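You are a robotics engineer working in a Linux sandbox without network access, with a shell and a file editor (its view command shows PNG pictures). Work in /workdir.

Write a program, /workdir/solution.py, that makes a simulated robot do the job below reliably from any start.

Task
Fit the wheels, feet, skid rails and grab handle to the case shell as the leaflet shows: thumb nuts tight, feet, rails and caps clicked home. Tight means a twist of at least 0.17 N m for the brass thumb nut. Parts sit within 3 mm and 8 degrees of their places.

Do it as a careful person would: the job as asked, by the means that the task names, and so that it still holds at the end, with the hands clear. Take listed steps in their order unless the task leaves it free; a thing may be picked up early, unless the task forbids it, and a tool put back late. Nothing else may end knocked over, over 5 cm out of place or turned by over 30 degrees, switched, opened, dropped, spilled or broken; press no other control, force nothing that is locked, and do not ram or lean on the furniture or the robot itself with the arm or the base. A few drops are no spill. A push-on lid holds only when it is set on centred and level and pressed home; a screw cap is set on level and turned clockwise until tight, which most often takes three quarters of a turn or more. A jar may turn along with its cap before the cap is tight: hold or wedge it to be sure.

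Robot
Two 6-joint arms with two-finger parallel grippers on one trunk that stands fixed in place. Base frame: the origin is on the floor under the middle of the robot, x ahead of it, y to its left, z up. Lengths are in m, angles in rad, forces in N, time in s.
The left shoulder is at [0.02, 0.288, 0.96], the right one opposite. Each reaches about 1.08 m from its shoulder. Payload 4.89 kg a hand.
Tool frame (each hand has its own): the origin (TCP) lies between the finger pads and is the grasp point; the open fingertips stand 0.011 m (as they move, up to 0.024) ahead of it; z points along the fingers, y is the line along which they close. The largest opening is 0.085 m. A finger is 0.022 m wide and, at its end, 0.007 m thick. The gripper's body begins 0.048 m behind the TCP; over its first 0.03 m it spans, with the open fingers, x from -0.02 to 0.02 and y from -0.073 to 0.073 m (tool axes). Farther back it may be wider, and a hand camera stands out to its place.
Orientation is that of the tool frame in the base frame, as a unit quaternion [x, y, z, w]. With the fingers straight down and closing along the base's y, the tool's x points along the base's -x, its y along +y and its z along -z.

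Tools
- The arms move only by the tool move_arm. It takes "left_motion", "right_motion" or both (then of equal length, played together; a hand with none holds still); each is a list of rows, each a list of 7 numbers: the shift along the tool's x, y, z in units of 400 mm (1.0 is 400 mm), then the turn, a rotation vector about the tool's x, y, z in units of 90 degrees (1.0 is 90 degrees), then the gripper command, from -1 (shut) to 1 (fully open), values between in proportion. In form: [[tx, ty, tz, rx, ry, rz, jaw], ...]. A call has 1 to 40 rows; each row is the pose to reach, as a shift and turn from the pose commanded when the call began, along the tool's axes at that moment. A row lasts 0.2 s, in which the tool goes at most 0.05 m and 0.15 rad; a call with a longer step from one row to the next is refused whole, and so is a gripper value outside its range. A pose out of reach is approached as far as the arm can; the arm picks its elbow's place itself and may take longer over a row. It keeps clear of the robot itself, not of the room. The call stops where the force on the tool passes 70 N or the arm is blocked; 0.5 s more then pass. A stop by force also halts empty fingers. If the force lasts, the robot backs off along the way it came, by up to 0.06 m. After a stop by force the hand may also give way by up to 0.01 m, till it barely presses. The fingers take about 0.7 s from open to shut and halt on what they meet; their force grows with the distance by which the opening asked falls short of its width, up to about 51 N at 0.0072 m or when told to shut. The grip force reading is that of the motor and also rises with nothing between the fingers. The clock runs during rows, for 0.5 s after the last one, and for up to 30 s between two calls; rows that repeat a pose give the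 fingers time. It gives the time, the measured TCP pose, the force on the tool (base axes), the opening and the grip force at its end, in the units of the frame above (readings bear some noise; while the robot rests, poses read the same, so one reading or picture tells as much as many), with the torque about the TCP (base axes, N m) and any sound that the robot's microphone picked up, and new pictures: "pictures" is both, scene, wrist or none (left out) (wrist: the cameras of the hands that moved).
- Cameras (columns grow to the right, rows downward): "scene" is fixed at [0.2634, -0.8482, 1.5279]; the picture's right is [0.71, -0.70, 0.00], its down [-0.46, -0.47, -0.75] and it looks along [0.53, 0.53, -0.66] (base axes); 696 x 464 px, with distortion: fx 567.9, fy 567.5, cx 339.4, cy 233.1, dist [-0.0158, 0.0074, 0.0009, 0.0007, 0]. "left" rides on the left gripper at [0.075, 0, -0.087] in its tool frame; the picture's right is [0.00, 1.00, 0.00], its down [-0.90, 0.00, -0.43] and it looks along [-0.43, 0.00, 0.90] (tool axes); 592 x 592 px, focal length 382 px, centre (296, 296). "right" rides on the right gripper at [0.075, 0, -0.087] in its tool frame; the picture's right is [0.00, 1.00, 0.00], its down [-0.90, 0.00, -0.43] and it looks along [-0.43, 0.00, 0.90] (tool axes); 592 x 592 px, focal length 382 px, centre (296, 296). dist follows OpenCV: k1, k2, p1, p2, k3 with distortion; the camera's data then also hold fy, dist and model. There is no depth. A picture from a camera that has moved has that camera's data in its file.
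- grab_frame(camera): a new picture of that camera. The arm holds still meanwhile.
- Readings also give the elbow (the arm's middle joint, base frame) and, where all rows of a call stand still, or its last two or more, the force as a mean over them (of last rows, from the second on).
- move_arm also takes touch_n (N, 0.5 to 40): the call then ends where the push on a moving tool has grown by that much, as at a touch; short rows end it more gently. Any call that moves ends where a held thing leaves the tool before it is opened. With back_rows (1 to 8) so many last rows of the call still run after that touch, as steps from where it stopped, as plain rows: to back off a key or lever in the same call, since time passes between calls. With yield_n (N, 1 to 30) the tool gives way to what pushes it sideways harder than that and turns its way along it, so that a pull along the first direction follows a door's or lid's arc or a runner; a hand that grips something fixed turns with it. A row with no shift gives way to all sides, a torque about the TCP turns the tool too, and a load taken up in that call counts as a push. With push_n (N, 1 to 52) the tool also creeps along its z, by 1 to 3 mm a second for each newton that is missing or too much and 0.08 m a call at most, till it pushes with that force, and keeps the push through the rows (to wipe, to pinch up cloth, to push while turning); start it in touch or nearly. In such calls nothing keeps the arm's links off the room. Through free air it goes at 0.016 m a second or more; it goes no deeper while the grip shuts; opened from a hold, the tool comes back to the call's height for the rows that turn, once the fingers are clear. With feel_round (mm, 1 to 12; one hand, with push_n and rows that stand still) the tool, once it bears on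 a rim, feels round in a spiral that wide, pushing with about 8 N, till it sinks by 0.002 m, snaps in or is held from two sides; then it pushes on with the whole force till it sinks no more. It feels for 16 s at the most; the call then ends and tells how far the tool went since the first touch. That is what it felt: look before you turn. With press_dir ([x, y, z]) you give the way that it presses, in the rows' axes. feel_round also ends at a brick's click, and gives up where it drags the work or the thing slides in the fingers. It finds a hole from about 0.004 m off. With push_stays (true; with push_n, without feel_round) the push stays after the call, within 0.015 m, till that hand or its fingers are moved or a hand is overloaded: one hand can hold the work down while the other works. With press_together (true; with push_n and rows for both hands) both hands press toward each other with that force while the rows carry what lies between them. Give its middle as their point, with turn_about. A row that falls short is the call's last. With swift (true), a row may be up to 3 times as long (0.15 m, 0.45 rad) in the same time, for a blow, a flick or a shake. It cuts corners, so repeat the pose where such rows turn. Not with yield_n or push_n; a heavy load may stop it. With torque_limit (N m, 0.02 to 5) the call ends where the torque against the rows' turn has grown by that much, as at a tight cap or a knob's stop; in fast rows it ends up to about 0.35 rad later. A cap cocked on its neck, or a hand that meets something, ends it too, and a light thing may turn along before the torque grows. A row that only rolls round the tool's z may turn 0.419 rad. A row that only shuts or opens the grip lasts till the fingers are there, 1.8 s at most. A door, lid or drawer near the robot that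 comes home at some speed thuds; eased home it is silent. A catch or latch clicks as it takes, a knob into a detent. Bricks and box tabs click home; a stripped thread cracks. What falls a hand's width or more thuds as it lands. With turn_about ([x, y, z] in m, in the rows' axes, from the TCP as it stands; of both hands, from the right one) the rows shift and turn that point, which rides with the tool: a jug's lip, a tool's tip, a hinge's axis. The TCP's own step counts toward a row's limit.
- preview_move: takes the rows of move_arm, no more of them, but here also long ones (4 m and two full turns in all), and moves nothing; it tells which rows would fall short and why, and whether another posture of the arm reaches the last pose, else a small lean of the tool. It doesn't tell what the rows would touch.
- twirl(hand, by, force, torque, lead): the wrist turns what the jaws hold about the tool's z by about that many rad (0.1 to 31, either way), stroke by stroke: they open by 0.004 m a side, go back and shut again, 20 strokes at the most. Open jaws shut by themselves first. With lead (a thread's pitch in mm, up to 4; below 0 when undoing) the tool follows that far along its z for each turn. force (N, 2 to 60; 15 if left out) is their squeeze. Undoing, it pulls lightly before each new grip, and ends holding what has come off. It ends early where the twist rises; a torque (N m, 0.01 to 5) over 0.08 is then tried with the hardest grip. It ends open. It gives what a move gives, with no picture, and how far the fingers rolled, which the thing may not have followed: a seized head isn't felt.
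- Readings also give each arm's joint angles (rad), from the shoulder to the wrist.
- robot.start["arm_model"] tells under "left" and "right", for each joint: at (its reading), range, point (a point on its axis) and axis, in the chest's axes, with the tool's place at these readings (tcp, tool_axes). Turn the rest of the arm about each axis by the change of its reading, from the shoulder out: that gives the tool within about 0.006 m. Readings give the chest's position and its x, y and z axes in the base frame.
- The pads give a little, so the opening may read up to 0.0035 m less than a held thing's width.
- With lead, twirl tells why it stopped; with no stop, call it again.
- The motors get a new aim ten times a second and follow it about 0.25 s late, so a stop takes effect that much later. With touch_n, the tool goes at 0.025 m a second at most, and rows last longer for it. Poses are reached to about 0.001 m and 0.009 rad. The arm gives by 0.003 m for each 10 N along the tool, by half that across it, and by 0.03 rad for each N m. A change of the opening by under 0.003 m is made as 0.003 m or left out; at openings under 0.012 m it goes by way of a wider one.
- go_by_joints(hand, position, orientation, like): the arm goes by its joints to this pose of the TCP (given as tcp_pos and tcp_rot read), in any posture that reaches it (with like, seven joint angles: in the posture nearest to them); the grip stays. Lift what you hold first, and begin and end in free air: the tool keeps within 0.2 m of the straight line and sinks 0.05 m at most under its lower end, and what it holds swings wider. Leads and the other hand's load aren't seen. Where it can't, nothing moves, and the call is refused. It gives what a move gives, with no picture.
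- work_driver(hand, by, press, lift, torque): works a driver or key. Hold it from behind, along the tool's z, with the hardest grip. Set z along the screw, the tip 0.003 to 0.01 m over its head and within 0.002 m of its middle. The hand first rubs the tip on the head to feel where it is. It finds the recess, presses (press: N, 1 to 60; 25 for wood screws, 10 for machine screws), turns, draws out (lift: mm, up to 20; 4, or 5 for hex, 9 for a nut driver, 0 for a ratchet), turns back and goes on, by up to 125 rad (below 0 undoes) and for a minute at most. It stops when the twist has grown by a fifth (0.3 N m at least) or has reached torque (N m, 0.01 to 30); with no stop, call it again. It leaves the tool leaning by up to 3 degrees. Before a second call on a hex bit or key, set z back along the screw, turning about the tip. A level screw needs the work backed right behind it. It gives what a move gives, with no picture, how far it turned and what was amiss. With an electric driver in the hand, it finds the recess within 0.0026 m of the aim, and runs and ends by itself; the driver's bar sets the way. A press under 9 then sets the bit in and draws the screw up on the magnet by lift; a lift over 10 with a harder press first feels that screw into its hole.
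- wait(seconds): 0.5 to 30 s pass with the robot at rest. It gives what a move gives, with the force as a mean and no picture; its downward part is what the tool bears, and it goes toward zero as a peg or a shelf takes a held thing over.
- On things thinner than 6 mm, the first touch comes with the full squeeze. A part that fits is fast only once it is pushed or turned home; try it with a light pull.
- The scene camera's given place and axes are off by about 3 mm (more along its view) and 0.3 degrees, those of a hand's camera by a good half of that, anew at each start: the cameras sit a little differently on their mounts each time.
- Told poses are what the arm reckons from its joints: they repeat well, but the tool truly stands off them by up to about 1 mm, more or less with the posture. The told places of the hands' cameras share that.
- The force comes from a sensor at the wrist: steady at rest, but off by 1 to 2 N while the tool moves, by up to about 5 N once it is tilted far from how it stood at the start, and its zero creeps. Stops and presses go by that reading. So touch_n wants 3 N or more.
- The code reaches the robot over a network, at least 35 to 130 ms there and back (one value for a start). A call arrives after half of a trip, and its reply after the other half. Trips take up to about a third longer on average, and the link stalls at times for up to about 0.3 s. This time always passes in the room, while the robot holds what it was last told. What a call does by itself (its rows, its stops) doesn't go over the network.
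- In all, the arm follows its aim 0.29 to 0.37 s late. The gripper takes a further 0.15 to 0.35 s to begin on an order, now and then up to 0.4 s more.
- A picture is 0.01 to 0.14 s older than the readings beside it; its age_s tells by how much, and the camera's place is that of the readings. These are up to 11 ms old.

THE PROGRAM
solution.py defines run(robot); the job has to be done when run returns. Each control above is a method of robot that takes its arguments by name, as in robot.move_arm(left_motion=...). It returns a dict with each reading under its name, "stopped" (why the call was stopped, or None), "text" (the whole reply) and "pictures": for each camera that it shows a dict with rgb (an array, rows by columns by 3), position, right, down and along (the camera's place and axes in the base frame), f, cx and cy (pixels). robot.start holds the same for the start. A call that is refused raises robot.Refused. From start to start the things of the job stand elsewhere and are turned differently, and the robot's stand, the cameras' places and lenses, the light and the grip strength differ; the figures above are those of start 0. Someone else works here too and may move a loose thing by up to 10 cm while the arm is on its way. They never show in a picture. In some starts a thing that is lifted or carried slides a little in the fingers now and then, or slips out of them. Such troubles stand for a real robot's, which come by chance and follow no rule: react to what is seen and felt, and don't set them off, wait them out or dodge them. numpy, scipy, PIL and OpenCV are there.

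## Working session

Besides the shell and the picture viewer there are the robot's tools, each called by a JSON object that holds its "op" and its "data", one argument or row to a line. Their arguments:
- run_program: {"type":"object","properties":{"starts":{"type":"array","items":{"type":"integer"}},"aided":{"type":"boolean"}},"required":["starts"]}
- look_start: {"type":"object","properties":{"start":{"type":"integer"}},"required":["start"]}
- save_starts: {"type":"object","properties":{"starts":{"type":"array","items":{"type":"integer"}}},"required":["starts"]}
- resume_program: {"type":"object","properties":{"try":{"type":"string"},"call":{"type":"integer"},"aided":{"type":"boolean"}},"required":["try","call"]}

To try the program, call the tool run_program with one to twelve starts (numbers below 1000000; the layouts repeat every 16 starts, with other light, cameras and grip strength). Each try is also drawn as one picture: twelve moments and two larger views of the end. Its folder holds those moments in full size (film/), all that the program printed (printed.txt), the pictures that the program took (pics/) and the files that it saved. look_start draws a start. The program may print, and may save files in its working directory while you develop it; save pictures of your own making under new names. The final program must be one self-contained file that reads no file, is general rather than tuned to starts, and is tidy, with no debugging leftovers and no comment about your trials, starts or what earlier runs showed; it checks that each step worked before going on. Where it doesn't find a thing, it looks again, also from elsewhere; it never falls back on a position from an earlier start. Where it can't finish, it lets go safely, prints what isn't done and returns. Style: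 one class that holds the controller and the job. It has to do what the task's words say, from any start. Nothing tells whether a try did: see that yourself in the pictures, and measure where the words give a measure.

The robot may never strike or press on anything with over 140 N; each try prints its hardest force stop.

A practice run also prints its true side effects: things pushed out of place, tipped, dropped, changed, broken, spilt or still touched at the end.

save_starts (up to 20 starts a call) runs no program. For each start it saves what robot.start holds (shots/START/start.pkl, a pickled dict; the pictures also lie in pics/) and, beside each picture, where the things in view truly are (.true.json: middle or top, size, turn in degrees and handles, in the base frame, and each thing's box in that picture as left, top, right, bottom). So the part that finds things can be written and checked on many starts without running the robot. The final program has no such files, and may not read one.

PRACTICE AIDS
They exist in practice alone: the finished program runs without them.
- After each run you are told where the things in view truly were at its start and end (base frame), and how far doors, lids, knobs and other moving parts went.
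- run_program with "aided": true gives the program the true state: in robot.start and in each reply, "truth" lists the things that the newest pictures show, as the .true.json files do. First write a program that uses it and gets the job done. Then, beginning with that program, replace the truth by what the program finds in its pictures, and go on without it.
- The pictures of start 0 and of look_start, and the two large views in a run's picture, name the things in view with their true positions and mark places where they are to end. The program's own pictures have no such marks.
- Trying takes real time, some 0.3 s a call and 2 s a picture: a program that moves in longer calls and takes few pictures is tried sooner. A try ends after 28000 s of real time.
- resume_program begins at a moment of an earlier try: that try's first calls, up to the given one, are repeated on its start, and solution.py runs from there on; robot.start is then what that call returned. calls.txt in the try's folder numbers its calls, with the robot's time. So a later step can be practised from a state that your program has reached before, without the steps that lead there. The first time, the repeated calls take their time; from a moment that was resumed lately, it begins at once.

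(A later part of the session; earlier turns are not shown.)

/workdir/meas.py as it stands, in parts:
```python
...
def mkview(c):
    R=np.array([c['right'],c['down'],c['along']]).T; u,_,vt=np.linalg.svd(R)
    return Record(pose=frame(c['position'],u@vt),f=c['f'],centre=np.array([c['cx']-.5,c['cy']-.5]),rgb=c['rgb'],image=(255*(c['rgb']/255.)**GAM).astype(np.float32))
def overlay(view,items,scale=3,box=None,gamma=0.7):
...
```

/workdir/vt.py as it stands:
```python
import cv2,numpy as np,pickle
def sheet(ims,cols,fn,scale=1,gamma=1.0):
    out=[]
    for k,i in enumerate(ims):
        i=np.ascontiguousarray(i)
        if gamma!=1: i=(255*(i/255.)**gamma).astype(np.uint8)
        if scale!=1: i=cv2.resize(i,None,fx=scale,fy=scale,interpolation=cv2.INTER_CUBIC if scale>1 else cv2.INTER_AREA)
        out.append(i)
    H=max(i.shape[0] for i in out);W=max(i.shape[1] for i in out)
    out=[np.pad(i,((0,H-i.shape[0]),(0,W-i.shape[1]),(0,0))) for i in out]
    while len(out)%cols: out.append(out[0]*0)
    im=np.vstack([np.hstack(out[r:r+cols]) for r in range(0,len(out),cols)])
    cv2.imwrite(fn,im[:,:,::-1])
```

View /workdir/v/a.png

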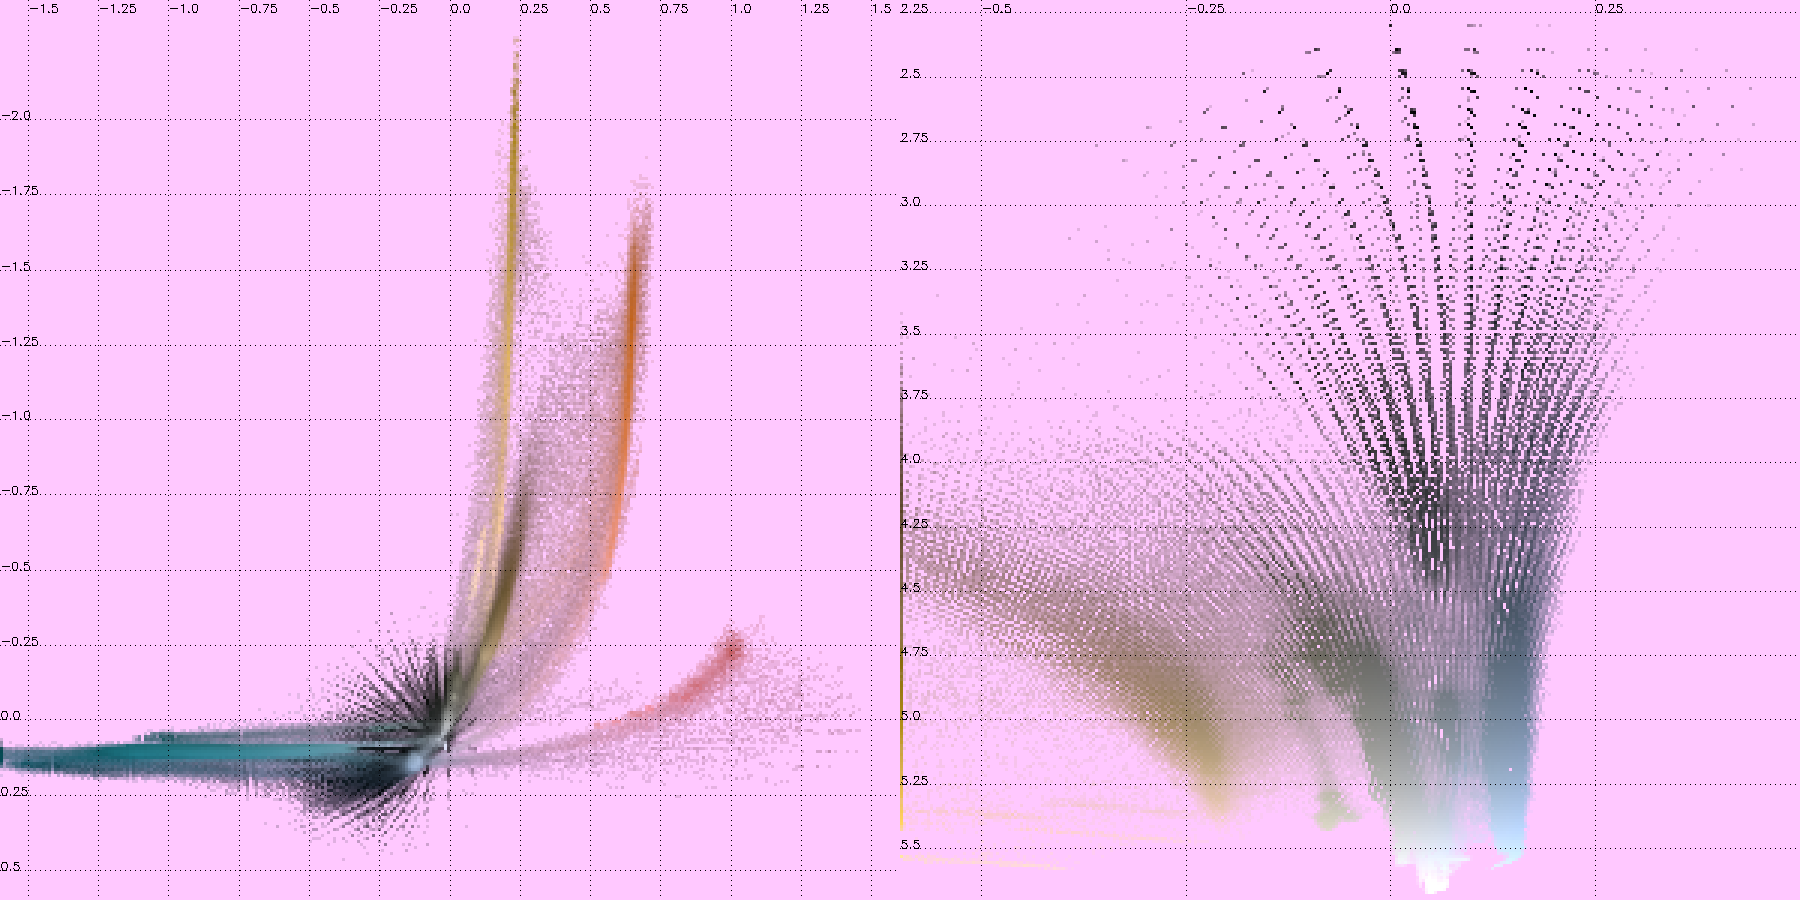

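```bash
cd /workdir && cat > src/a_geo.py <<'E'
"""Fits wheels, feet, skid rails and grab handle to a case shell, in the leaflet's order.

The hand cameras find every part by its colour and measure it by fitting the edges of its shape. The shell is slid
to where the arms reach all its studs. Each part is then picked up, measured in the fingers, lined up with its seat,
let down by touch, pressed or screwed home, and checked in a picture.
"""
import math
from functools import lru_cache
from types import SimpleNamespace as Record

import cv2
import numpy as np
from scipy.spatial import ConvexHull
from scipy.spatial.transform import Rotation

MM = 0.001
DEGREE = math.pi / 180
EX, EY, EZ = np.eye(3)
HANDS = ('left', 'right')


# ---------------------------------------------------------------- poses

def frame(position=(0, 0, 0), axes=None):
    pose = np.eye(4)
    pose[:3, 3] = position
    if axes is not None:
        pose[:3, :3] = axes
    return pose


def turn(vector):
    return cv2.Rodrigues(np.asarray(vector, float))[0]


def turn_vector(axes):
    return Rotation.from_matrix(axes).as_rotvec()


def spin(angle, axis=EZ):
    return frame(axes=turn(axis * angle))


def inverse(pose):
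    return frame(-pose[:3, :3].T @ pose[:3, 3], pose[:3, :3].T)


def apply(pose, points):
    return np.asarray(points) @ pose[:3, :3].T + pose[:3, 3]


def shifted(pose, shift):
    moved = np.array(pose)
    moved[..., :3, 3] += shift
    return moved


def turned(pose, vector, centre):
    """The pose turned about a point."""
    axes = turn(vector)
    return frame(centre + axes @ (pose[:3, 3] - centre), axes @ pose[:3, :3])


def unit(vector):
    return vector / np.linalg.norm(vector, axis=-1, keepdims=True)


def swing(start, end):
    """The shortest turn that brings one direction to another."""
    axis = np.cross(start, end)
    sine = np.linalg.norm(axis)
    return (axis / sine if sine > 1e-9 else EY) * math.atan2(sine, start @ end)


def line(start, end, step=45 * MM, angle=0.13):
    """Poses on the straight way from one pose to another, the first left out."""
    shift, vector = end[:3, 3] - start[:3, 3], turn_vector(end[:3, :3] @ start[:3, :3].T)
    count = math.ceil(max(np.linalg.norm(shift) / step, np.linalg.norm(vector) / angle, 0.5))
    return [frame(start[:3, 3] + shift * k / count, turn(vector * k / count) @ start[:3, :3])
            for k in range(1, count + 1)]


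# ---------------------------------------------------------------- shapes (given in mm)

def box(x0, x1, y0, y1, z0, z1):
    return np.array([(x, y, z) for x in (x0, x1) for y in (y0, y1) for z in (z0, z1)], float)


def ring(radius, z, x=0, y=0, sides=40):
    angle = np.arange(sides) * 2 * np.pi / sides
    return np.c_[x + radius * np.cos(angle), y + radius * np.sin(angle), np.full(sides, z)]


def lathe(profile, x=0, y=0, sides=40):
    return np.vstack([ring(radius, z, x, y, sides) for radius, z in profile])


def rectangle(x0, x1, y0, y1, z):
    return np.array([(x0, y0, z), (x1, y0, z), (x1, y1, z), (x0, y1, z)], float)


def rounded(half_x, half_y, corner, z0, z1, fillet):
    """A block with round corners and a round top edge."""
    levels = [(corner, z0)] + [(corner - fillet * (1 - math.cos(a)) + 0.01, z1 - fillet * (1 - math.sin(a)))
                               for a in np.linspace(0, np.pi / 2, 6)]
    return np.vstack([lathe(levels, sx * (half_x - corner), sy * (half_y - corner), 28)
                      for sx in (-1, 1) for sy in (-1, 1)])


def mirrored(solids, axis):
    """The solids and their mirror images across one axis."""
    return list(solids) + [solid * (1 - 2 * axis) for solid in solids]


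def depth_in(planes, points):
    """How far points lie outside a convex solid; below zero inside."""
    return (points @ planes[:, :3].T + planes[:, 3]).max(-1)


def outside(body, points):
    return np.min([depth_in(planes, points) for planes in body.planes], axis=0)


def lattice(low, high, step):
    """Evenly spread points that fill a box."""
    axes = [np.linspace(a, b, math.ceil((b - a) / step) + 1) for a, b in zip(low, high)]
    return np.stack(np.meshgrid(*axes, indexing='ij'), -1).reshape(-1, len(axes))


def solid_body(solids):
    """A body of convex solids."""
    hulls = [ConvexHull(points * MM) for points in solids]
    corners = [hull.points[hull.vertices] for hull in hulls]
    middles = [(c.min(0) + c.max(0)) / 2 for c in corners]
    vertices = np.vstack(corners)
    middle = (vertices.min(0) + vertices.max(0)) / 2
    return Record(hulls=hulls, planes=[np.unique(hull.equations.round(7), axis=0) for hull in hulls],
                  corners=corners, middles=middles, vertices=vertices, middle=middle,
                  radii=[np.linalg.norm(c - m, axis=1).max() for c, m in zip(corners, middles)],
                  radius=np.linalg.norm(vertices - middle, axis=1).max())


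def edged_body(solids, marks=(), faint=(), step=1.5):
    """A body with sample points on its edges and on the marks on its faces. Faint solids show no usable edges."""
    body = solid_body(list(solids) + list(faint))
    samples = []

    def sample(a, b, face_a, face_b, sharp):
        count = max(1, round(np.linalg.norm(b - a) / (step * MM)))
        along = (np.arange(count)[:, None] + 0.5) / count
        weight = np.linalg.norm(b - a) / count / (step * MM)
        return np.c_[a + along * (b - a), np.tile(np.r_[unit(b - a), face_a, face_b, sharp, weight], (count, 1))]

    for index, hull in enumerate(body.hulls[:len(solids)]):
        own = []
        for face, (corners, neighbours) in enumerate(zip(hull.simplices, hull.neighbors)):
            for k, other in enumerate(neighbours):
                bend = hull.equations[face, :3] @ hull.equations[other, :3]
                if other > face and bend < 0.99999:
                    a, b = hull.points[np.delete(corners, k)]
                    own.append(sample(a, b, hull.equations[face, :3], hull.equations[other, :3], bend < 0.85))
        own = np.vstack(own)
        for other, planes in enumerate(body.planes):
            if other != index:
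                own = own[depth_in(planes, own[:, :3]) > 0.05 * MM]
        samples.append(own)
    for outline, normal in marks:
        samples += [sample(a * MM, b * MM, normal, normal, True) for a, b in zip(outline, np.roll(outline, 1, 0))]
    samples = np.vstack(samples)
    body.points, body.tangents, body.face_a, body.face_b = np.split(samples[:, :12], 4, axis=1)
    body.sharp, body.weights = samples[:, 12] > 0, samples[:, 13]
    return body


def skin(solids, step):
    """Points spread over the faces of convex solids."""
    points = []
    for hull in solid_body(solids).hulls:
        for a, b, c in hull.points[hull.simplices]:
            count = math.ceil(max(np.linalg.norm(side) for side in (b - a, c - a, c - b)) / (step * MM))
            points += [a + (i * (b - a) + j * (c - a)) / count for i in range(count + 1) for j in range(count + 1 - i)]
    points = np.array(points)
    return points[np.unique(np.round(points / (0.7 * step * MM)), axis=0, return_index=True)[1]]


def hidden(points, eye, body, pose, margin=-0.15 * MM):
    """Which points the body, grown by the margin, hides from the eye."""
    back = inverse(pose)
    points, eye = apply(back, points), apply(back, eye)
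    rays = points - eye
    squares = (rays ** 2).sum(1)

    def passing(middle, radius):
        closest = np.clip(rays @ (middle - eye) / squares, 0, 1)
        return ((eye + closest[:, None] * rays - middle) ** 2).sum(1) < (radius + 2 * abs(margin)) ** 2

    result = np.zeros(len(points), bool)
    if not passing(body.middle, body.radius).any():
        return result
    for planes, middle, radius in zip(body.planes, body.middles, body.radii):
        near = np.flatnonzero(passing(middle, radius) & ~result)
        if len(near):
            start = planes[:, :3] @ eye + planes[:, 3] - margin
            slope = rays[near] @ planes[:, :3].T
            crossing = -start / np.where(np.abs(slope) < 1e-12, 1e-12, slope)
            enter = np.where(slope < 0, crossing, 0).max(1)
            leave = np.where(slope >= 0, crossing, 1).min(1)
            result[near] = enter < np.minimum(leave, 1)
    return result
E
cat > src/b_kit.py <<'E'


# ---------------------------------------------------------------- the kit (given in mm)

TABLE = 0.74
SHELL_TOP = 40
UNSEEN, BLUE, DARK, GREY, WHITE, TEAL, RED, ORANGE, BRASS, WOOD = range(10)
STUDS = [(x, y) for x in (-135.5, 135.5) for y in (-24, 80)]
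FOOT_PEGS = [(x, -77) for x in (-135.5, 135.5)]
HANDLE_PEGS = [(x, -68) for x in (-54.1, 54.1)]
RAIL_PEGS = [(x, y) for x in (-72.2, 72.2) for y in (-12, 68)]
HALF_TURN = [spin(0), spin(math.pi)]
ROUND = [spin(k * 15 * DEGREE) for k in range(24)]


def holes(radius, places, top, bottom=0):
    return [(ring(radius, z, x, y, 24), normal) for x, y in places for z, normal in ((top, EZ), (bottom, -EZ))]


def pegs(radius, top, places):
    return [lathe([(radius, 38), (radius, top - 1), (radius - 1, top)], x, y, 16) for x, y in places]


def seats(places, height, axes=None):
    return [frame(np.array([x, y, height]) * MM, axes) for x, y in places]


def rest(body, up, level=0):
    """The pose of a body that lies with one of its directions upward, so many mm above the table."""
    axes = turn(swing(unit(np.array(up, float)), EZ))
    middle = axes @ body.middle
    return frame((-middle[0], -middle[1], TABLE + level * MM - (body.vertices @ axes[2]).min()), axes)


def kind(name, body, colours, count, ups, level=0, **facts):
    """One sort of thing. Its first way to rest is the one that it comes in."""
    rests = [rest(body, ups[0], level)] + [rest(body, up) for up in ups[level == 0:]]
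    return Record(name=name, body=body, colours=colours, count=count, rests=rests, **facts)


SHELL = kind(
    'shell', edged_body(
        [rounded(170, 102, 23, 0, 39.2, 5.7)], [(rectangle(-35.2, 35.2, 25, 55.3, 40), EZ)],
        pegs(2.9, 90.6, STUDS) + pegs(6, 51.6, FOOT_PEGS) + pegs(3.8, 54.3, HANDLE_PEGS) + pegs(3, 46.4, RAIL_PEGS),
        step=3),
    (TEAL,), 1, [EZ], spins=[spin(0)])
KEEPER_RACK = kind(
    'keeper rack', edged_body([box(-90, 90, -70, 70, 0, 5)] + mirrored([box(-82, 82, 38, 46, 5, 17)], EY)),
    (WOOD, GREY), 1, [EZ], spins=HALF_TURN)
WHEEL_RACK = kind(
    'wheel rack', edged_body([box(-90, 90, -44, 44, 0, 6)], faint=mirrored([box(30, 60, -26, 26, 5, 16)], EX)),
    (WOOD, ORANGE), 1, [EZ], spins=HALF_TURN)
HOUSING = kind(
    'housing', edged_body(
        mirrored([box(-20, 20, 36, 66, 0, 38.6)], EY) + mirrored([box(13, 20, -4.5, 4.5, 0, 29.6)], EX)
        + mirrored(mirrored([box(13, 20, 4.5, 36, 0, 38.6)], EX), EY), holes(3.8, [(0, -52), (0, 52)], 38.6)),
    (DARK,), 2, [EZ, -EZ, EX], spins=HALF_TURN, seats=seats([(-135.5, 28), (135.5, 28)], SHELL_TOP))
WHEEL = kind(
    'wheel', edged_body(
        [lathe([(29.5, -11), (32, -8.5), (32, 8.5), (29.5, 11)], sides=60), lathe([(3.9, -19), (3.9, 19)], sides=20)],
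        holes(21, [(0, 0)], 11, -11)),
    (ORANGE,), 2, [EX, (0.3, 0, 0.95)], 8, spins=ROUND + [pose @ spin(math.pi, EX) for pose in ROUND],
    seats=seats([(-135.5, 28), (135.5, 28)], 73.5, turn(-EY * math.pi / 2)))
KEEPER = kind(
    'keeper', edged_body(
        mirrored([box(-20, 20, 34.5, 66, 0, 5)], EY) + mirrored([box(13, 20, -34.5, 34.5, 0, 5)], EX),
        holes(3.7, [(0, -52), (0, 52)], 5)),
    (GREY,), 2, [EZ], 17, spins=HALF_TURN, seats=seats([(-135.5, 28), (135.5, 28)], 78.6))
NUT = kind(
    'thumb nut', edged_body([lathe([(12.4, 4.7), (12.4, 12)])], holes(3.1, [(0, 0)], 12),
                            [lathe([(7, 0), (7, 4.7)], sides=24)], step=1),
    (BRASS,), 4, [EZ, -EZ], spins=ROUND, seats=seats(STUDS, 83.6))
FOOT = kind(
    'foot', edged_body([lathe([(15, 0), (15, 14), (11.8, 60)]), lathe([(12.2, 60), (12.2, 63.3), (9.2, 66)])],
                       [(ring(6.5, 0), -EZ), (ring(12.25, 60), EZ)], step=1),
    (DARK,), 2, [(1, 0, 0.055), EZ, -EZ], spins=ROUND, seats=seats(FOOT_PEGS, SHELL_TOP))
RAIL = kind(
    'rail', edged_body([np.vstack([box(-8, 8, -60, 60, 0, 13), rectangle(-5.5, 5.5, -57.5, 57.5, 15.7)])],
                       [(ring(3.5, 0, 0, y), -EZ) for y in (-40, 40)]),
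    (GREY, DARK), 2, [EZ, -EZ, EX], spins=HALF_TURN, seats=seats([(-72.2, 28), (72.2, 28)], SHELL_TOP))
HANDLE = kind(
    'handle', edged_body(
        mirrored([box(33, 67, -12, 12, 0, 5), box(33, 40, -10, 10, 5, 26)], EX)
        + [np.vstack([box(-40, 40, -10, 10, 26, 31.5), rectangle(-38, 38, -8, 8, 33.5)])],
        holes(4.5, [(-54.1, 0), (54.1, 0)], 5)),
    (DARK,), 1, [EZ, -EZ, EY], spins=HALF_TURN, seats=seats([(0, -68)], SHELL_TOP))
CAP = kind(
    'cap', edged_body([lathe([(9, 0), (9, 12.4), (6.6, 15)])], [(ring(4, 0), -EZ)], step=1),
    (RED,), 2, [EZ, -EZ, EX], spins=ROUND, seats=seats(HANDLE_PEGS, 45))
RACKS = (KEEPER_RACK, WHEEL_RACK)
STEPS = (HOUSING, WHEEL, KEEPER, NUT, FOOT, RAIL, HANDLE, CAP)
E
cat > src/c_arm.py <<'E'


# ---------------------------------------------------------------- the arms

ARM_BASE = np.array([0.06, -0.42, 0.96])
UPPER_ARM, FOREARM, SIDE_STEP, WRIST, HAND = 0.425, 0.392, 0.134, 0.1, 0.242
JOINT_LOW = np.array([-2.8, -1.5, 0.25, -1.0, 0.4, -2.9])
JOINT_HIGH = np.array([2.8, 1.85, 2.7, 3.0, 2.75, 2.9])
MIRROR = {'left': np.array([1.0, -1, 1]), 'right': np.ones(3)}
FULL_OPENING = 85 * MM
CAMERA = np.array([75, 0, -87]) * MM
DOWN = turn(EY * math.pi)


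def arm_posture(hand, poses):
    """For tool poses, the joint angles (NaN out of reach) and the places of the wrist's three housings."""
    mirror = MIRROR[hand]
    axes = poses[..., :3, :3] * np.outer(mirror, mirror)
    ahead = axes[..., 2]
    outer = poses[..., :3, 3] * mirror - ARM_BASE - HAND * ahead
    with np.errstate(invalid='ignore'):
        pan = np.arctan2(outer[..., 1], outer[..., 0]) - np.arcsin(SIDE_STEP / np.hypot(outer[..., 0], outer[..., 1]))
        out = np.stack([np.cos(pan), np.sin(pan), 0 * pan], -1)
        side = np.cross(EZ, out)
        link = unit(np.cross(ahead, side))
        inner = outer - WRIST * link
        far, high = (inner * out).sum(-1), inner[..., 2]
        elbow = np.arccos((far ** 2 + high ** 2 - UPPER_ARM ** 2 - FOREARM ** 2) / (2 * UPPER_ARM * FOREARM))
        lift = np.arctan2(far, high) - np.arctan2(FOREARM * np.sin(elbow), UPPER_ARM + FOREARM * np.cos(elbow))
        joints = np.stack([pan, lift, elbow, lift + elbow - np.arctan2(-link[..., 2], (link * out).sum(-1)),
                           np.arccos((ahead * side).sum(-1)),
                           np.arctan2((link * axes[..., 1]).sum(-1), -(link * axes[..., 0]).sum(-1))], -1)
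    return joints, (np.stack([outer, inner, inner - SIDE_STEP * side], -2) + ARM_BASE) * mirror


def tool_pose(hand, joints):
    pan, lift, elbow, tilt, bend, roll = joints
    out, side = np.array([math.cos(pan), math.sin(pan), 0]), np.array([-math.sin(pan), math.cos(pan), 0])
    link = math.cos(lift + elbow - tilt) * out - math.sin(lift + elbow - tilt) * EZ
    ahead = math.cos(bend) * side + math.sin(bend) * np.cross(side, link)
    across = -math.cos(roll) * link - math.sin(roll) * np.cross(ahead, link)
    position = ARM_BASE + SIDE_STEP * side + WRIST * link + HAND * ahead
    for length, angle in ((UPPER_ARM, lift), (FOREARM, lift + elbow)):
        position = position + length * (math.sin(angle) * out + math.cos(angle) * EZ)
    mirror = MIRROR[hand]
    return frame(position * mirror, np.c_[across, np.cross(ahead, across), ahead] * np.outer(mirror, mirror))


def reachable(hand, poses):
    joints = arm_posture(hand, poses)[0]
    return ((joints > JOINT_LOW) & (joints < JOINT_HIGH)).all(-1)


def within_reach(hand, pose):
    """The pose, drawn level toward the arm's base until the arm spans the distance."""
    inward = unit((ARM_BASE * MIRROR[hand] - pose[:3, 3]) * (1, 1, 0))
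    options = shifted(np.tile(pose, (200, 1, 1)), np.arange(200)[:, None] * 2 * MM * inward)
    return options[np.argmax(arm_posture(hand, options)[0][:, 2] > JOINT_LOW[2] - 0.05)]


def fingertip(opening):
    """How far the fingertips stand ahead of the tool's origin."""
    return math.sqrt((57.1 * MM) ** 2 - (opening / 2 - 4.9 * MM) ** 2) - 32.9 * MM


@lru_cache(None)
def gripper_solids(millimetres):
    """The fingers at an opening, and the rest of the hand."""
    half, tip = millimetres / 2, fingertip(millimetres * MM) / MM
    knuckle = [(13, half + 2, tip - 38), (13, half + 14, tip - 38), (13, half + 30, tip - 44),
               (18, half + 2, tip - 55), (13, half + 31, tip - 52), (19.5, 7, -80),
               (14, 61 + 0.08 * millimetres, -60 - 0.33 * millimetres)]
    fingers = [box(-11, 11, half, half + 7, tip - 37.5, tip), box(-7.5, 7.5, half + 5, half + 12, tip - 40, tip - 7)]
    rest_of_hand = [np.vstack([rectangle(-20, 20, -21, 21, -48), box(-30, 30, -40, 40, -105, -78)]),
                    lathe([(38, -200), (38, -100)], sides=12), box(-56, -30, -16, 16, -126, -79),
                    np.array([(x, y, z) for y in (-16, 16) for x, z in ((64, -91), (84, -80), (100, -108), (79, -119))])]
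    return mirrored(fingers, EY), mirrored([np.vstack(mirrored([np.array(knuckle)], EX))], EY) + rest_of_hand


@lru_cache(None)
def gripper_body(millimetres):
    """What of the hand can stand in its camera's picture."""
    fingers, others = gripper_solids(millimetres)
    return solid_body(fingers + others[:3])


@lru_cache(None)
def gripper_points(millimetres):
    fingers, others = gripper_solids(millimetres)
    return skin(fingers, 5), skin(others, 10)
E
cat > src/d_see.py <<'E'


# ---------------------------------------------------------------- pictures

TABLE_COLOUR = np.array([158, 176, 190])
GAMMA = (255 * np.linspace(0, 1, 256) ** 1.5).astype(np.float32)


def camera_pose(picture):
    axes = np.array([picture['right'], picture['down'], picture['along']]).T
    return frame(picture['position'], Rotation.from_matrix(axes).as_matrix())


def project(view, points):
    local = apply(inverse(view.pose), points)
    return view.centre + view.f * local[..., :2] / np.maximum(local[..., 2:], 0.01)


def pixels_at(image, where, blend=cv2.INTER_LINEAR):
    where = np.asarray(where, np.float32)
    return cv2.remap(image, where[..., 0], where[..., 1], blend, borderMode=cv2.BORDER_CONSTANT)


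def colour_labels(rgb, gain):
    """The name of each pixel's colour, once the gain has taken out the camera's cast."""
    red, green, blue = np.log(cv2.GaussianBlur(rgb.astype(np.float32), (0, 0), 0.9) * gain + 10).transpose(2, 0, 1)
    red, blue = red - green, blue - green
    rules = [(DARK, (green < 3.6) & (red < 0.5)), (TEAL, red < -0.42), (RED, (red > 0.4) & (blue > -0.5 * red)),
             (ORANGE, red > 0.42), (BRASS, (blue < -0.85) | (blue < -0.4) & (green > 5.3 + 0.8 * (blue + 0.4))),
             (WOOD, (blue < -0.2) & (red > 0.04) & (green > 3.9)), (BLUE, (blue - red > 0.115) & (green > 4.25)),
             (DARK, green < 4.5), (GREY, green < 5.25)]
    return np.select([rule for _, rule in rules], [name for name, _ in rules], WHITE).astype(np.uint8)


def silhouette(view, body, pose):
    mask = np.zeros(view.rgb.shape[:2], np.uint8)
    for corners in body.corners:
        outline = cv2.convexHull(np.round(16 * project(view, apply(pose, corners))).astype(np.int32))
        cv2.fillConvexPoly(mask, outline, 1, shift=4)
    return mask


def grown(mask, reach):
    """The mask, or the heights, widened by so many cells; narrowed below zero."""
    disc = cv2.getStructuringElement(cv2.MORPH_ELLIPSE, (2 * abs(reach) + 1,) * 2)
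    return (cv2.dilate if reach > 0 else cv2.erode)(mask, disc)


def visible_edges(view, body, pose, others):
    """The indices of the body's edge samples that the view shows."""
    eye = view.pose[:3, 3]
    sight = unit(apply(inverse(pose), eye) - body.points)
    a, b = (sight * body.face_a).sum(1), (sight * body.face_b).sum(1)
    index = np.flatnonzero((a * b < 0) | body.sharp & (np.minimum(a, b) > 0.12))
    points = apply(pose, body.points[index])
    where = project(view, points)
    keep = ((points - eye) @ view.pose[:3, 2] > 0.03) & (where > 8).all(1) & (where < len(view.rgb) - 9).all(1)
    for other, other_pose, margin in [(view.gripper, view.tool, MM), (body, pose, -0.15 * MM), *others]:
        keep[keep] = ~hidden(points[keep], eye, other, other_pose, margin)
    return index[keep]


def edge_offsets(view, body, pose, index, spread):
    """For edge samples: their places, how they move across their edge in the picture for a shift in space, and the
    offset and strength of the best edge that the picture shows near them."""
    points = apply(pose, body.points[index])
    where = project(view, points)
    slopes = np.stack([project(view, points + axis * 0.01 * MM) - where for axis in np.eye(3)], -1) / (0.01 * MM)
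    along = unit(np.einsum('nij,nj->ni', slopes, body.tangents[index] @ pose[:3, :3].T) + 1e-9)
    normals = along[:, ::-1] * (-1, 1)
    reach = math.ceil(1.5 * spread) + 2
    offsets = np.arange(-reach, reach + 0.1, 0.5)
    across = where[:, None] + normals[:, None] * offsets[:, None]
    colour = sum(pixels_at(view.image, across + k * along[:, None]) for k in (-1, 0, 1)) / 3
    strength = np.linalg.norm(colour[:, 4:] - colour[:, :-4], axis=2)
    low, peak, high, offsets = strength[:, :-2], strength[:, 1:-1], strength[:, 2:], offsets[3:-3]
    merit = np.where((peak >= low) & (peak > high), np.sqrt(peak), 0) * np.exp(-0.5 * (offsets / spread) ** 2)
    best = np.arange(len(index)), merit.argmax(1)
    fine = 0.25 * (low[best] - high[best]) / np.minimum(low[best] - 2 * peak[best] + high[best], -1e-6)
    return (points, np.einsum('nij,ni->nj', slopes, normals), offsets[best[1]] + np.clip(fine, -0.25, 0.25),
            np.where(merit[best] > 0, peak[best], 0))


def edge_equations(view, body, pose, others, spread):
    """Weighted equations for the shift and the turn about the base's origin that bring a body onto its edges in the
    picture, and how many samples lie on an edge out of how many."""
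    index = visible_edges(view, body, pose, others)
    if len(index) < 8:
        return np.zeros((0, 6)), np.zeros(0), np.zeros(2)
    points, slopes, offsets, strength = edge_offsets(view, body, pose, index, spread)
    clear = np.minimum(strength / 18, 1) * body.weights[index]
    weight = clear * np.minimum(strength / 18, 1) / (1 + (offsets / (0.4 * spread)) ** 2) ** 2
    scale = np.sqrt(weight * min(1, 40 / max(weight.sum(), 1))) / (0.25 * spread)
    tally = np.array([(clear * np.exp(-0.5 * (offsets / 0.8) ** 2)).sum(), body.weights[index].sum()])
    return np.c_[slopes, np.cross(points, slopes)] * scale[:, None], offsets * scale, tally


def twist_map(axes, centre):
    """Turns a shift along some axes and a turn about a point into the same motion about the base's origin."""
    return np.block([[axes, np.cross(centre, axes.T).T], [np.zeros((3, 3)), axes]])


def twisted(pose, twist, axes, centre):
    return shifted(turned(pose, axes @ twist[3:], centre), axes @ twist[:3])


def fit_pose(views, body, start, doubt, others=(), axes=np.eye(3), centre=None, spreads=(6, 4, 3, 2, 1.5, 1.5)):
    """Fits a body's edges to the views, from a pose whose doubt is given in mm and degrees along and about the axes.
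    Gives the pose and the share of its edges that the pictures show."""
    centre = apply(start, body.middle) if centre is None else centre
    stiffness = np.diag(1 / (np.array(doubt) * np.repeat([MM, DEGREE], 3) + 1e-7) ** 2)
    twist, pose, tally = np.zeros(6), start, np.zeros(2)
    for spread in spreads:
        rows, offsets, tallies = zip(*(edge_equations(view, body, pose, others, spread) for view in views))
        rows, tally = np.vstack(rows) @ twist_map(axes, centre + axes @ twist[:3]), sum(tallies)
        twist += np.linalg.solve(rows.T @ rows + stiffness, rows.T @ np.concatenate(offsets) - stiffness @ twist)
        pose = twisted(start, twist, axes, centre)
    return pose, tally[0] / max(tally[1], 15)


def colour_match(views, sort, pose, others=()):
    """How much more the thing's colours fill its outline than they show just outside it."""
    counts = np.zeros((2, 2))
    distance = np.linalg.norm(views[0].pose[:3, 3] - pose[:3, 3])
    for view in views:
        shape = silhouette(view, sort.body, pose)
        free = view.labels != UNSEEN
        for other, other_pose, _ in others:
            gap = apply(other_pose, other.middle) - apply(pose, sort.body.middle)
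            if gap @ (view.pose[:3, 3] - pose[:3, 3]) > 0 and np.linalg.norm(gap) < distance:
                free &= silhouette(view, other, other_pose) == 0
        own = np.isin(view.labels, sort.colours)
        for row, zone in zip(counts, (grown(shape, -1), grown(shape, 7) - grown(shape, 3))):
            zone = (zone > 0) & free
            row += own[zone].sum(), zone.sum()
    inside, around = counts[:, 0] / np.maximum(counts[:, 1], 60)
    return inside - 0.7 * around


# ---------------------------------------------------------------- maps of the table

CELL = 2 * MM
MAP_CORNER = np.array([0.36, -0.96])
MAP_SHAPE = (490, 900)


def cells(points):
    index = np.rint((points[..., :2] - MAP_CORNER) / CELL).astype(np.int32)
    return np.clip(index[..., 0], 0, MAP_SHAPE[0] - 1), np.clip(index[..., 1], 0, MAP_SHAPE[1] - 1)


def from_above(view, image, height, blend=cv2.INTER_NEAREST):
    """The image laid out on the map, as if all that it shows lay at one height."""
    ground = np.array([[0, CELL, MAP_CORNER[0]], [CELL, 0, MAP_CORNER[1]], [0, 0, height], [0, 0, 1]])
    lens = np.array([[view.f, 0, view.centre[0]], [0, view.f, view.centre[1]], [0, 0, 1]])
    return cv2.warpPerspective(image, lens @ inverse(view.pose)[:3] @ ground, MAP_SHAPE[::-1],
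                               flags=blend | cv2.WARP_INVERSE_MAP)


def colour_share(views, colours, against, height):
    """For each cell at a height, the share of the views that see these colours there rather than the others."""
    votes = np.zeros((256, 2), np.uint8)
    votes[list(against), 1] = 1
    votes[list(colours)] = 1
    seen = sum(votes[from_above(view, view.labels, height)] for view in views).astype(np.float32)
    return seen[..., 0] / (seen[..., 1] + 0.2)


def largest_patch(mask):
    """The convex hull of the mask's largest patch."""
    outlines = cv2.findContours(mask.astype(np.uint8), cv2.RETR_EXTERNAL, cv2.CHAIN_APPROX_SIMPLE)[0]
    hull = np.zeros(MAP_SHAPE, np.uint8)
    if outlines:
        cv2.fillConvexPoly(hull, cv2.convexHull(max(outlines, key=cv2.contourArea)), 1)
    return hull


def likely_poses(views, sort, resting, area, against):
    """Where the colours on the map look like a thing that rests in this way, best first."""
    vertices = apply(resting, sort.body.vertices)
    low, high = vertices.min(0), vertices.max(0)
    step = max(2 * MM, math.sqrt(np.prod((high - low)[:2]) / 150))
    plane = lattice(low[:2] - 5 * MM, high[:2] + 5 * MM, 2 * MM)
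    top = min(high[2], low[2] + SHELL_TOP * MM) if sort is SHELL else high[2]
    heights = low[2] + (top - low[2]) * np.array([0.1, 0.5, 0.9])
    gaps = [outside(sort.body, apply(inverse(resting), np.c_[plane, np.full(len(plane), z)])) for z in heights]
    nearest = np.min(gaps, axis=0)
    shares = [colour_share(views, sort.colours, against, z) for z in heights]
    inside = [plane[gap < -0.7 * MM] for gap in gaps]
    border = plane[(nearest > 2.5 * MM) & (nearest < 5 * MM)]
    inside, border = [thinned(points, 40) for points in inside], thinned(border, 40)
    stride = max(1, round(step / CELL / 1.5))
    near = grown((np.min(shares, axis=0) > 0.3).astype(np.uint8), 5) & area
    places = np.argwhere(near[::stride, ::stride]) * stride * CELL + MAP_CORNER
    yaws = np.zeros(1) if len(sort.spins) > 2 and abs(resting[2, 2]) > 0.99 else np.arange(0, 180, 6) * DEGREE
    scores = np.zeros((len(yaws), len(places)))
    for score, yaw in zip(scores, yaws):
        axes = turn(EZ * yaw)[:2, :2]
        for share, points in zip(shares, inside):
            score += share[cells(places[:, None] + points @ axes.T)].sum(1) / sum(map(len, inside))
            score -= share[cells(places[:, None] + border @ axes.T)].mean(1) / len(shares)
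    best, found = scores.max(0, initial=0), []
    while len(found) < sort.count + 2 and best.max(initial=0) > 0.3:
        k = best.argmax()
        found.append(shifted(spin(yaws[scores[:, k].argmax()]) @ resting, np.r_[places[k], 0]))
        best[np.linalg.norm(places - places[k], axis=1) < max(0.7 * sort.body.radius, 15 * MM)] = 0
    return found


def thinned(points, count):
    return points[np.linspace(0, len(points) - 1, min(count, len(points))).astype(int)]


def stamp(heights, body, pose):
    """Raises the map of heights to the body's top."""
    back = inverse(pose)
    for planes, corners in zip(body.planes, body.corners):
        rows, columns = cells(apply(pose, corners))
        window = np.s_[rows.min():rows.max() + 1, columns.min():columns.max() + 1]
        faces = planes @ back
        level = np.moveaxis(np.mgrid[window], 0, -1) * CELL + MAP_CORNER
        rising = np.where(np.abs(faces[:, 2]) < 1e-6, 1e-6, faces[:, 2])
        limits = (0.4 * MM - level @ faces[:, :2].T - faces[:, 3]) / rising
        top, bottom = limits[..., rising > 0].min(-1), limits[..., rising < 0].max(-1)
        heights[window] = np.maximum(heights[window], np.where(top > bottom, top - 0.4 * MM, 0))
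E
cat > dev.py <<'E'
import os; os.environ['OPENBLAS_NUM_THREADS']='1'
import glob,pickle,time,json,sys
sys.path.insert(0,'/workdir')
from vt import sheet
_src=''.join(open(f).read() for f in sorted(glob.glob('/workdir/src/*.py')))
open('/tmp/all.py','w').write(_src)
exec(compile(_src,'/tmp/all.py','exec'))
np.set_printoptions(precision=3,suppress=True,linewidth=160)
PAL=np.array([(255,0,255),(120,160,255),(0,0,0),(128,128,128),(255,255,255),(0,150,150),(255,0,0),(255,128,0),(255,255,0),(160,110,60)],np.uint8)
def overlay(view,items,scale=2,crop=True,gamma=0.7,others=(),pad=25):
    W=[project(view,apply(p,b.points[visible_edges(view,b,p,others)])) for b,p in items]
    W=np.vstack(W+[np.zeros((0,2))])
    lo,hi=np.array([0,0]),np.array([592,592])
    if crop and len(W): lo=np.maximum(W.min(0)-pad,0).astype(int);hi=np.minimum(W.max(0)+pad,592).astype(int)
    im=(255*(view.rgb[lo[1]:hi[1],lo[0]:hi[0]]/255.)**gamma).astype(np.uint8)
    im=cv2.resize(im,None,fx=scale,fy=scale,interpolation=cv2.INTER_CUBIC)
    for w in W:
        p=((w-lo+.5)*scale-.5).round().astype(int)
        if 0<=p[0]<im.shape[1] and 0<=p[1]<im.shape[0]: im[p[1]:p[1]+(scale>1.5)+1,p[0]:p[0]+(scale>1.5)+1]=(0,255,0)
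    return im
def rawview(c,opening=0.085,gain=None):
    cam=camera_pose(c); a=math.asin(0.43)
    mount=frame(CAMERA,np.array([[0,1,0],[-math.cos(a),0,-math.sin(a)],[-math.sin(a),0,math.cos(a)]]).T)
    v=Record(pose=cam,f=c['f'],centre=np.array([c['cx']-.5,c['cy']-.5]),rgb=c['rgb'],image=GAMMA[c['rgb']],tool=cam@inverse(mount),gripper=gripper_body(round(opening/MM)))
    v.labels=colour_labels(v.rgb,np.ones(3) if gain is None else gain); v.labels[grown(silhouette(v,v.gripper,v.tool),4)>0]=0
    return v
E
cat > t.py <<'E'
from dev import *
log=pickle.load(open(f'runs/007_start0/log.pkl','rb'))
ims=[]
for name,r in log[2:]:
    v=rawview(r['pictures']['right'],r['right_opening'])
    T=frame(r['right_tcp_pos'],Rotation.from_quat(r['right_tcp_rot']).as_matrix())
    print((inverse(T)@v.pose)[:3].round(4).ravel())
    q=arm_posture('right',T)[0]; print(q,r['right_joint angles'],np.abs(tool_pose('right',q)-T).max())
    im=(255*(v.rgb/255.)**0.5).astype(np.uint8); m=silhouette(v,v.gripper,v.tool); im[(grown(m,1)-m)>0]=(0,255,0); ims.append(im[280:])
T=frame(r['left_tcp_pos'],Rotation.from_quat(r['left_tcp_rot']).as_matrix());q=arm_posture('left',T)[0]; print(q,r['left_joint angles'],np.abs(tool_pose('left',q)-T).max())
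print([len(p) for p in gripper_points(40)])
log=pickle.load(open(f'runs/006_start18/log.pkl','rb'))
for i in (0,3,4,9):
    v=rawview(log[i][2],gain=TABLE_COLOUR/np.array([139,156,173] if i<6 else [155,176,187])); ims.append(PAL[v.labels][:400])
sheet(ims,3,'v/a.png')
E
time python t.py
```

```text
[-0.001 -0.903 -0.43   0.075  1.    -0.001  0.     0.001 -0.001 -0.43   0.903 -0.087]
[ 0.241  0.324  1.701  2.028  1.573 -1.333] [0.241, 0.325, 0.0, 1.7, 2.028, 1.574, -1.33] 1.1102230246251565e-16
[ 0.001 -0.903 -0.43   0.075  1.     0.     0.002  0.001 -0.001 -0.43   0.903 -0.087]
[ 0.238  0.324  1.696  2.02   1.566 -1.334] [0.239, 0.325, 0.0, 1.696, 2.019, 1.567, -1.333] 3.3306690738754696e-16
[ 0.001 -0.903 -0.43   0.075  1.     0.     0.002  0.001 -0.001 -0.43   0.903 -0.087]
[ 0.238  0.324  1.696  2.02   1.566 -1.334] [0.239, 0.325, 0.0, 1.696, 2.019, 1.567, -1.333] 3.3306690738754696e-16
[ 0.    -0.903 -0.43   0.075  1.     0.     0.     0.001  0.    -0.43   0.903 -0.087]
[ 0.242  0.329  1.691  2.015  1.578 -1.322] [0.243, 0.328, 0.0, 1.693, 2.018, 1.58, -1.321] 2.220446049250313e-16
[ 0.001 -0.903 -0.429  0.075  1.     0.     0.001  0.001 -0.001 -0.429  0.903 -0.087]
[ 0.241  0.324  1.701  2.028  1.573 -1.331] [0.241, 0.323, 0.0, 1.702, 2.028, 1.574, -1.33] 2.0469737016526324e-16
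[-0.041  1.19   1.295 -0.578  0.443 -1.485] [-0.042, 1.19, 0.0, 1.293, -0.576, 0.443, -1.484] 7.216449660063518e-16
[530, 1555]
real	0m1.413s
user	0m0.942s
sys	0m0.184s
```

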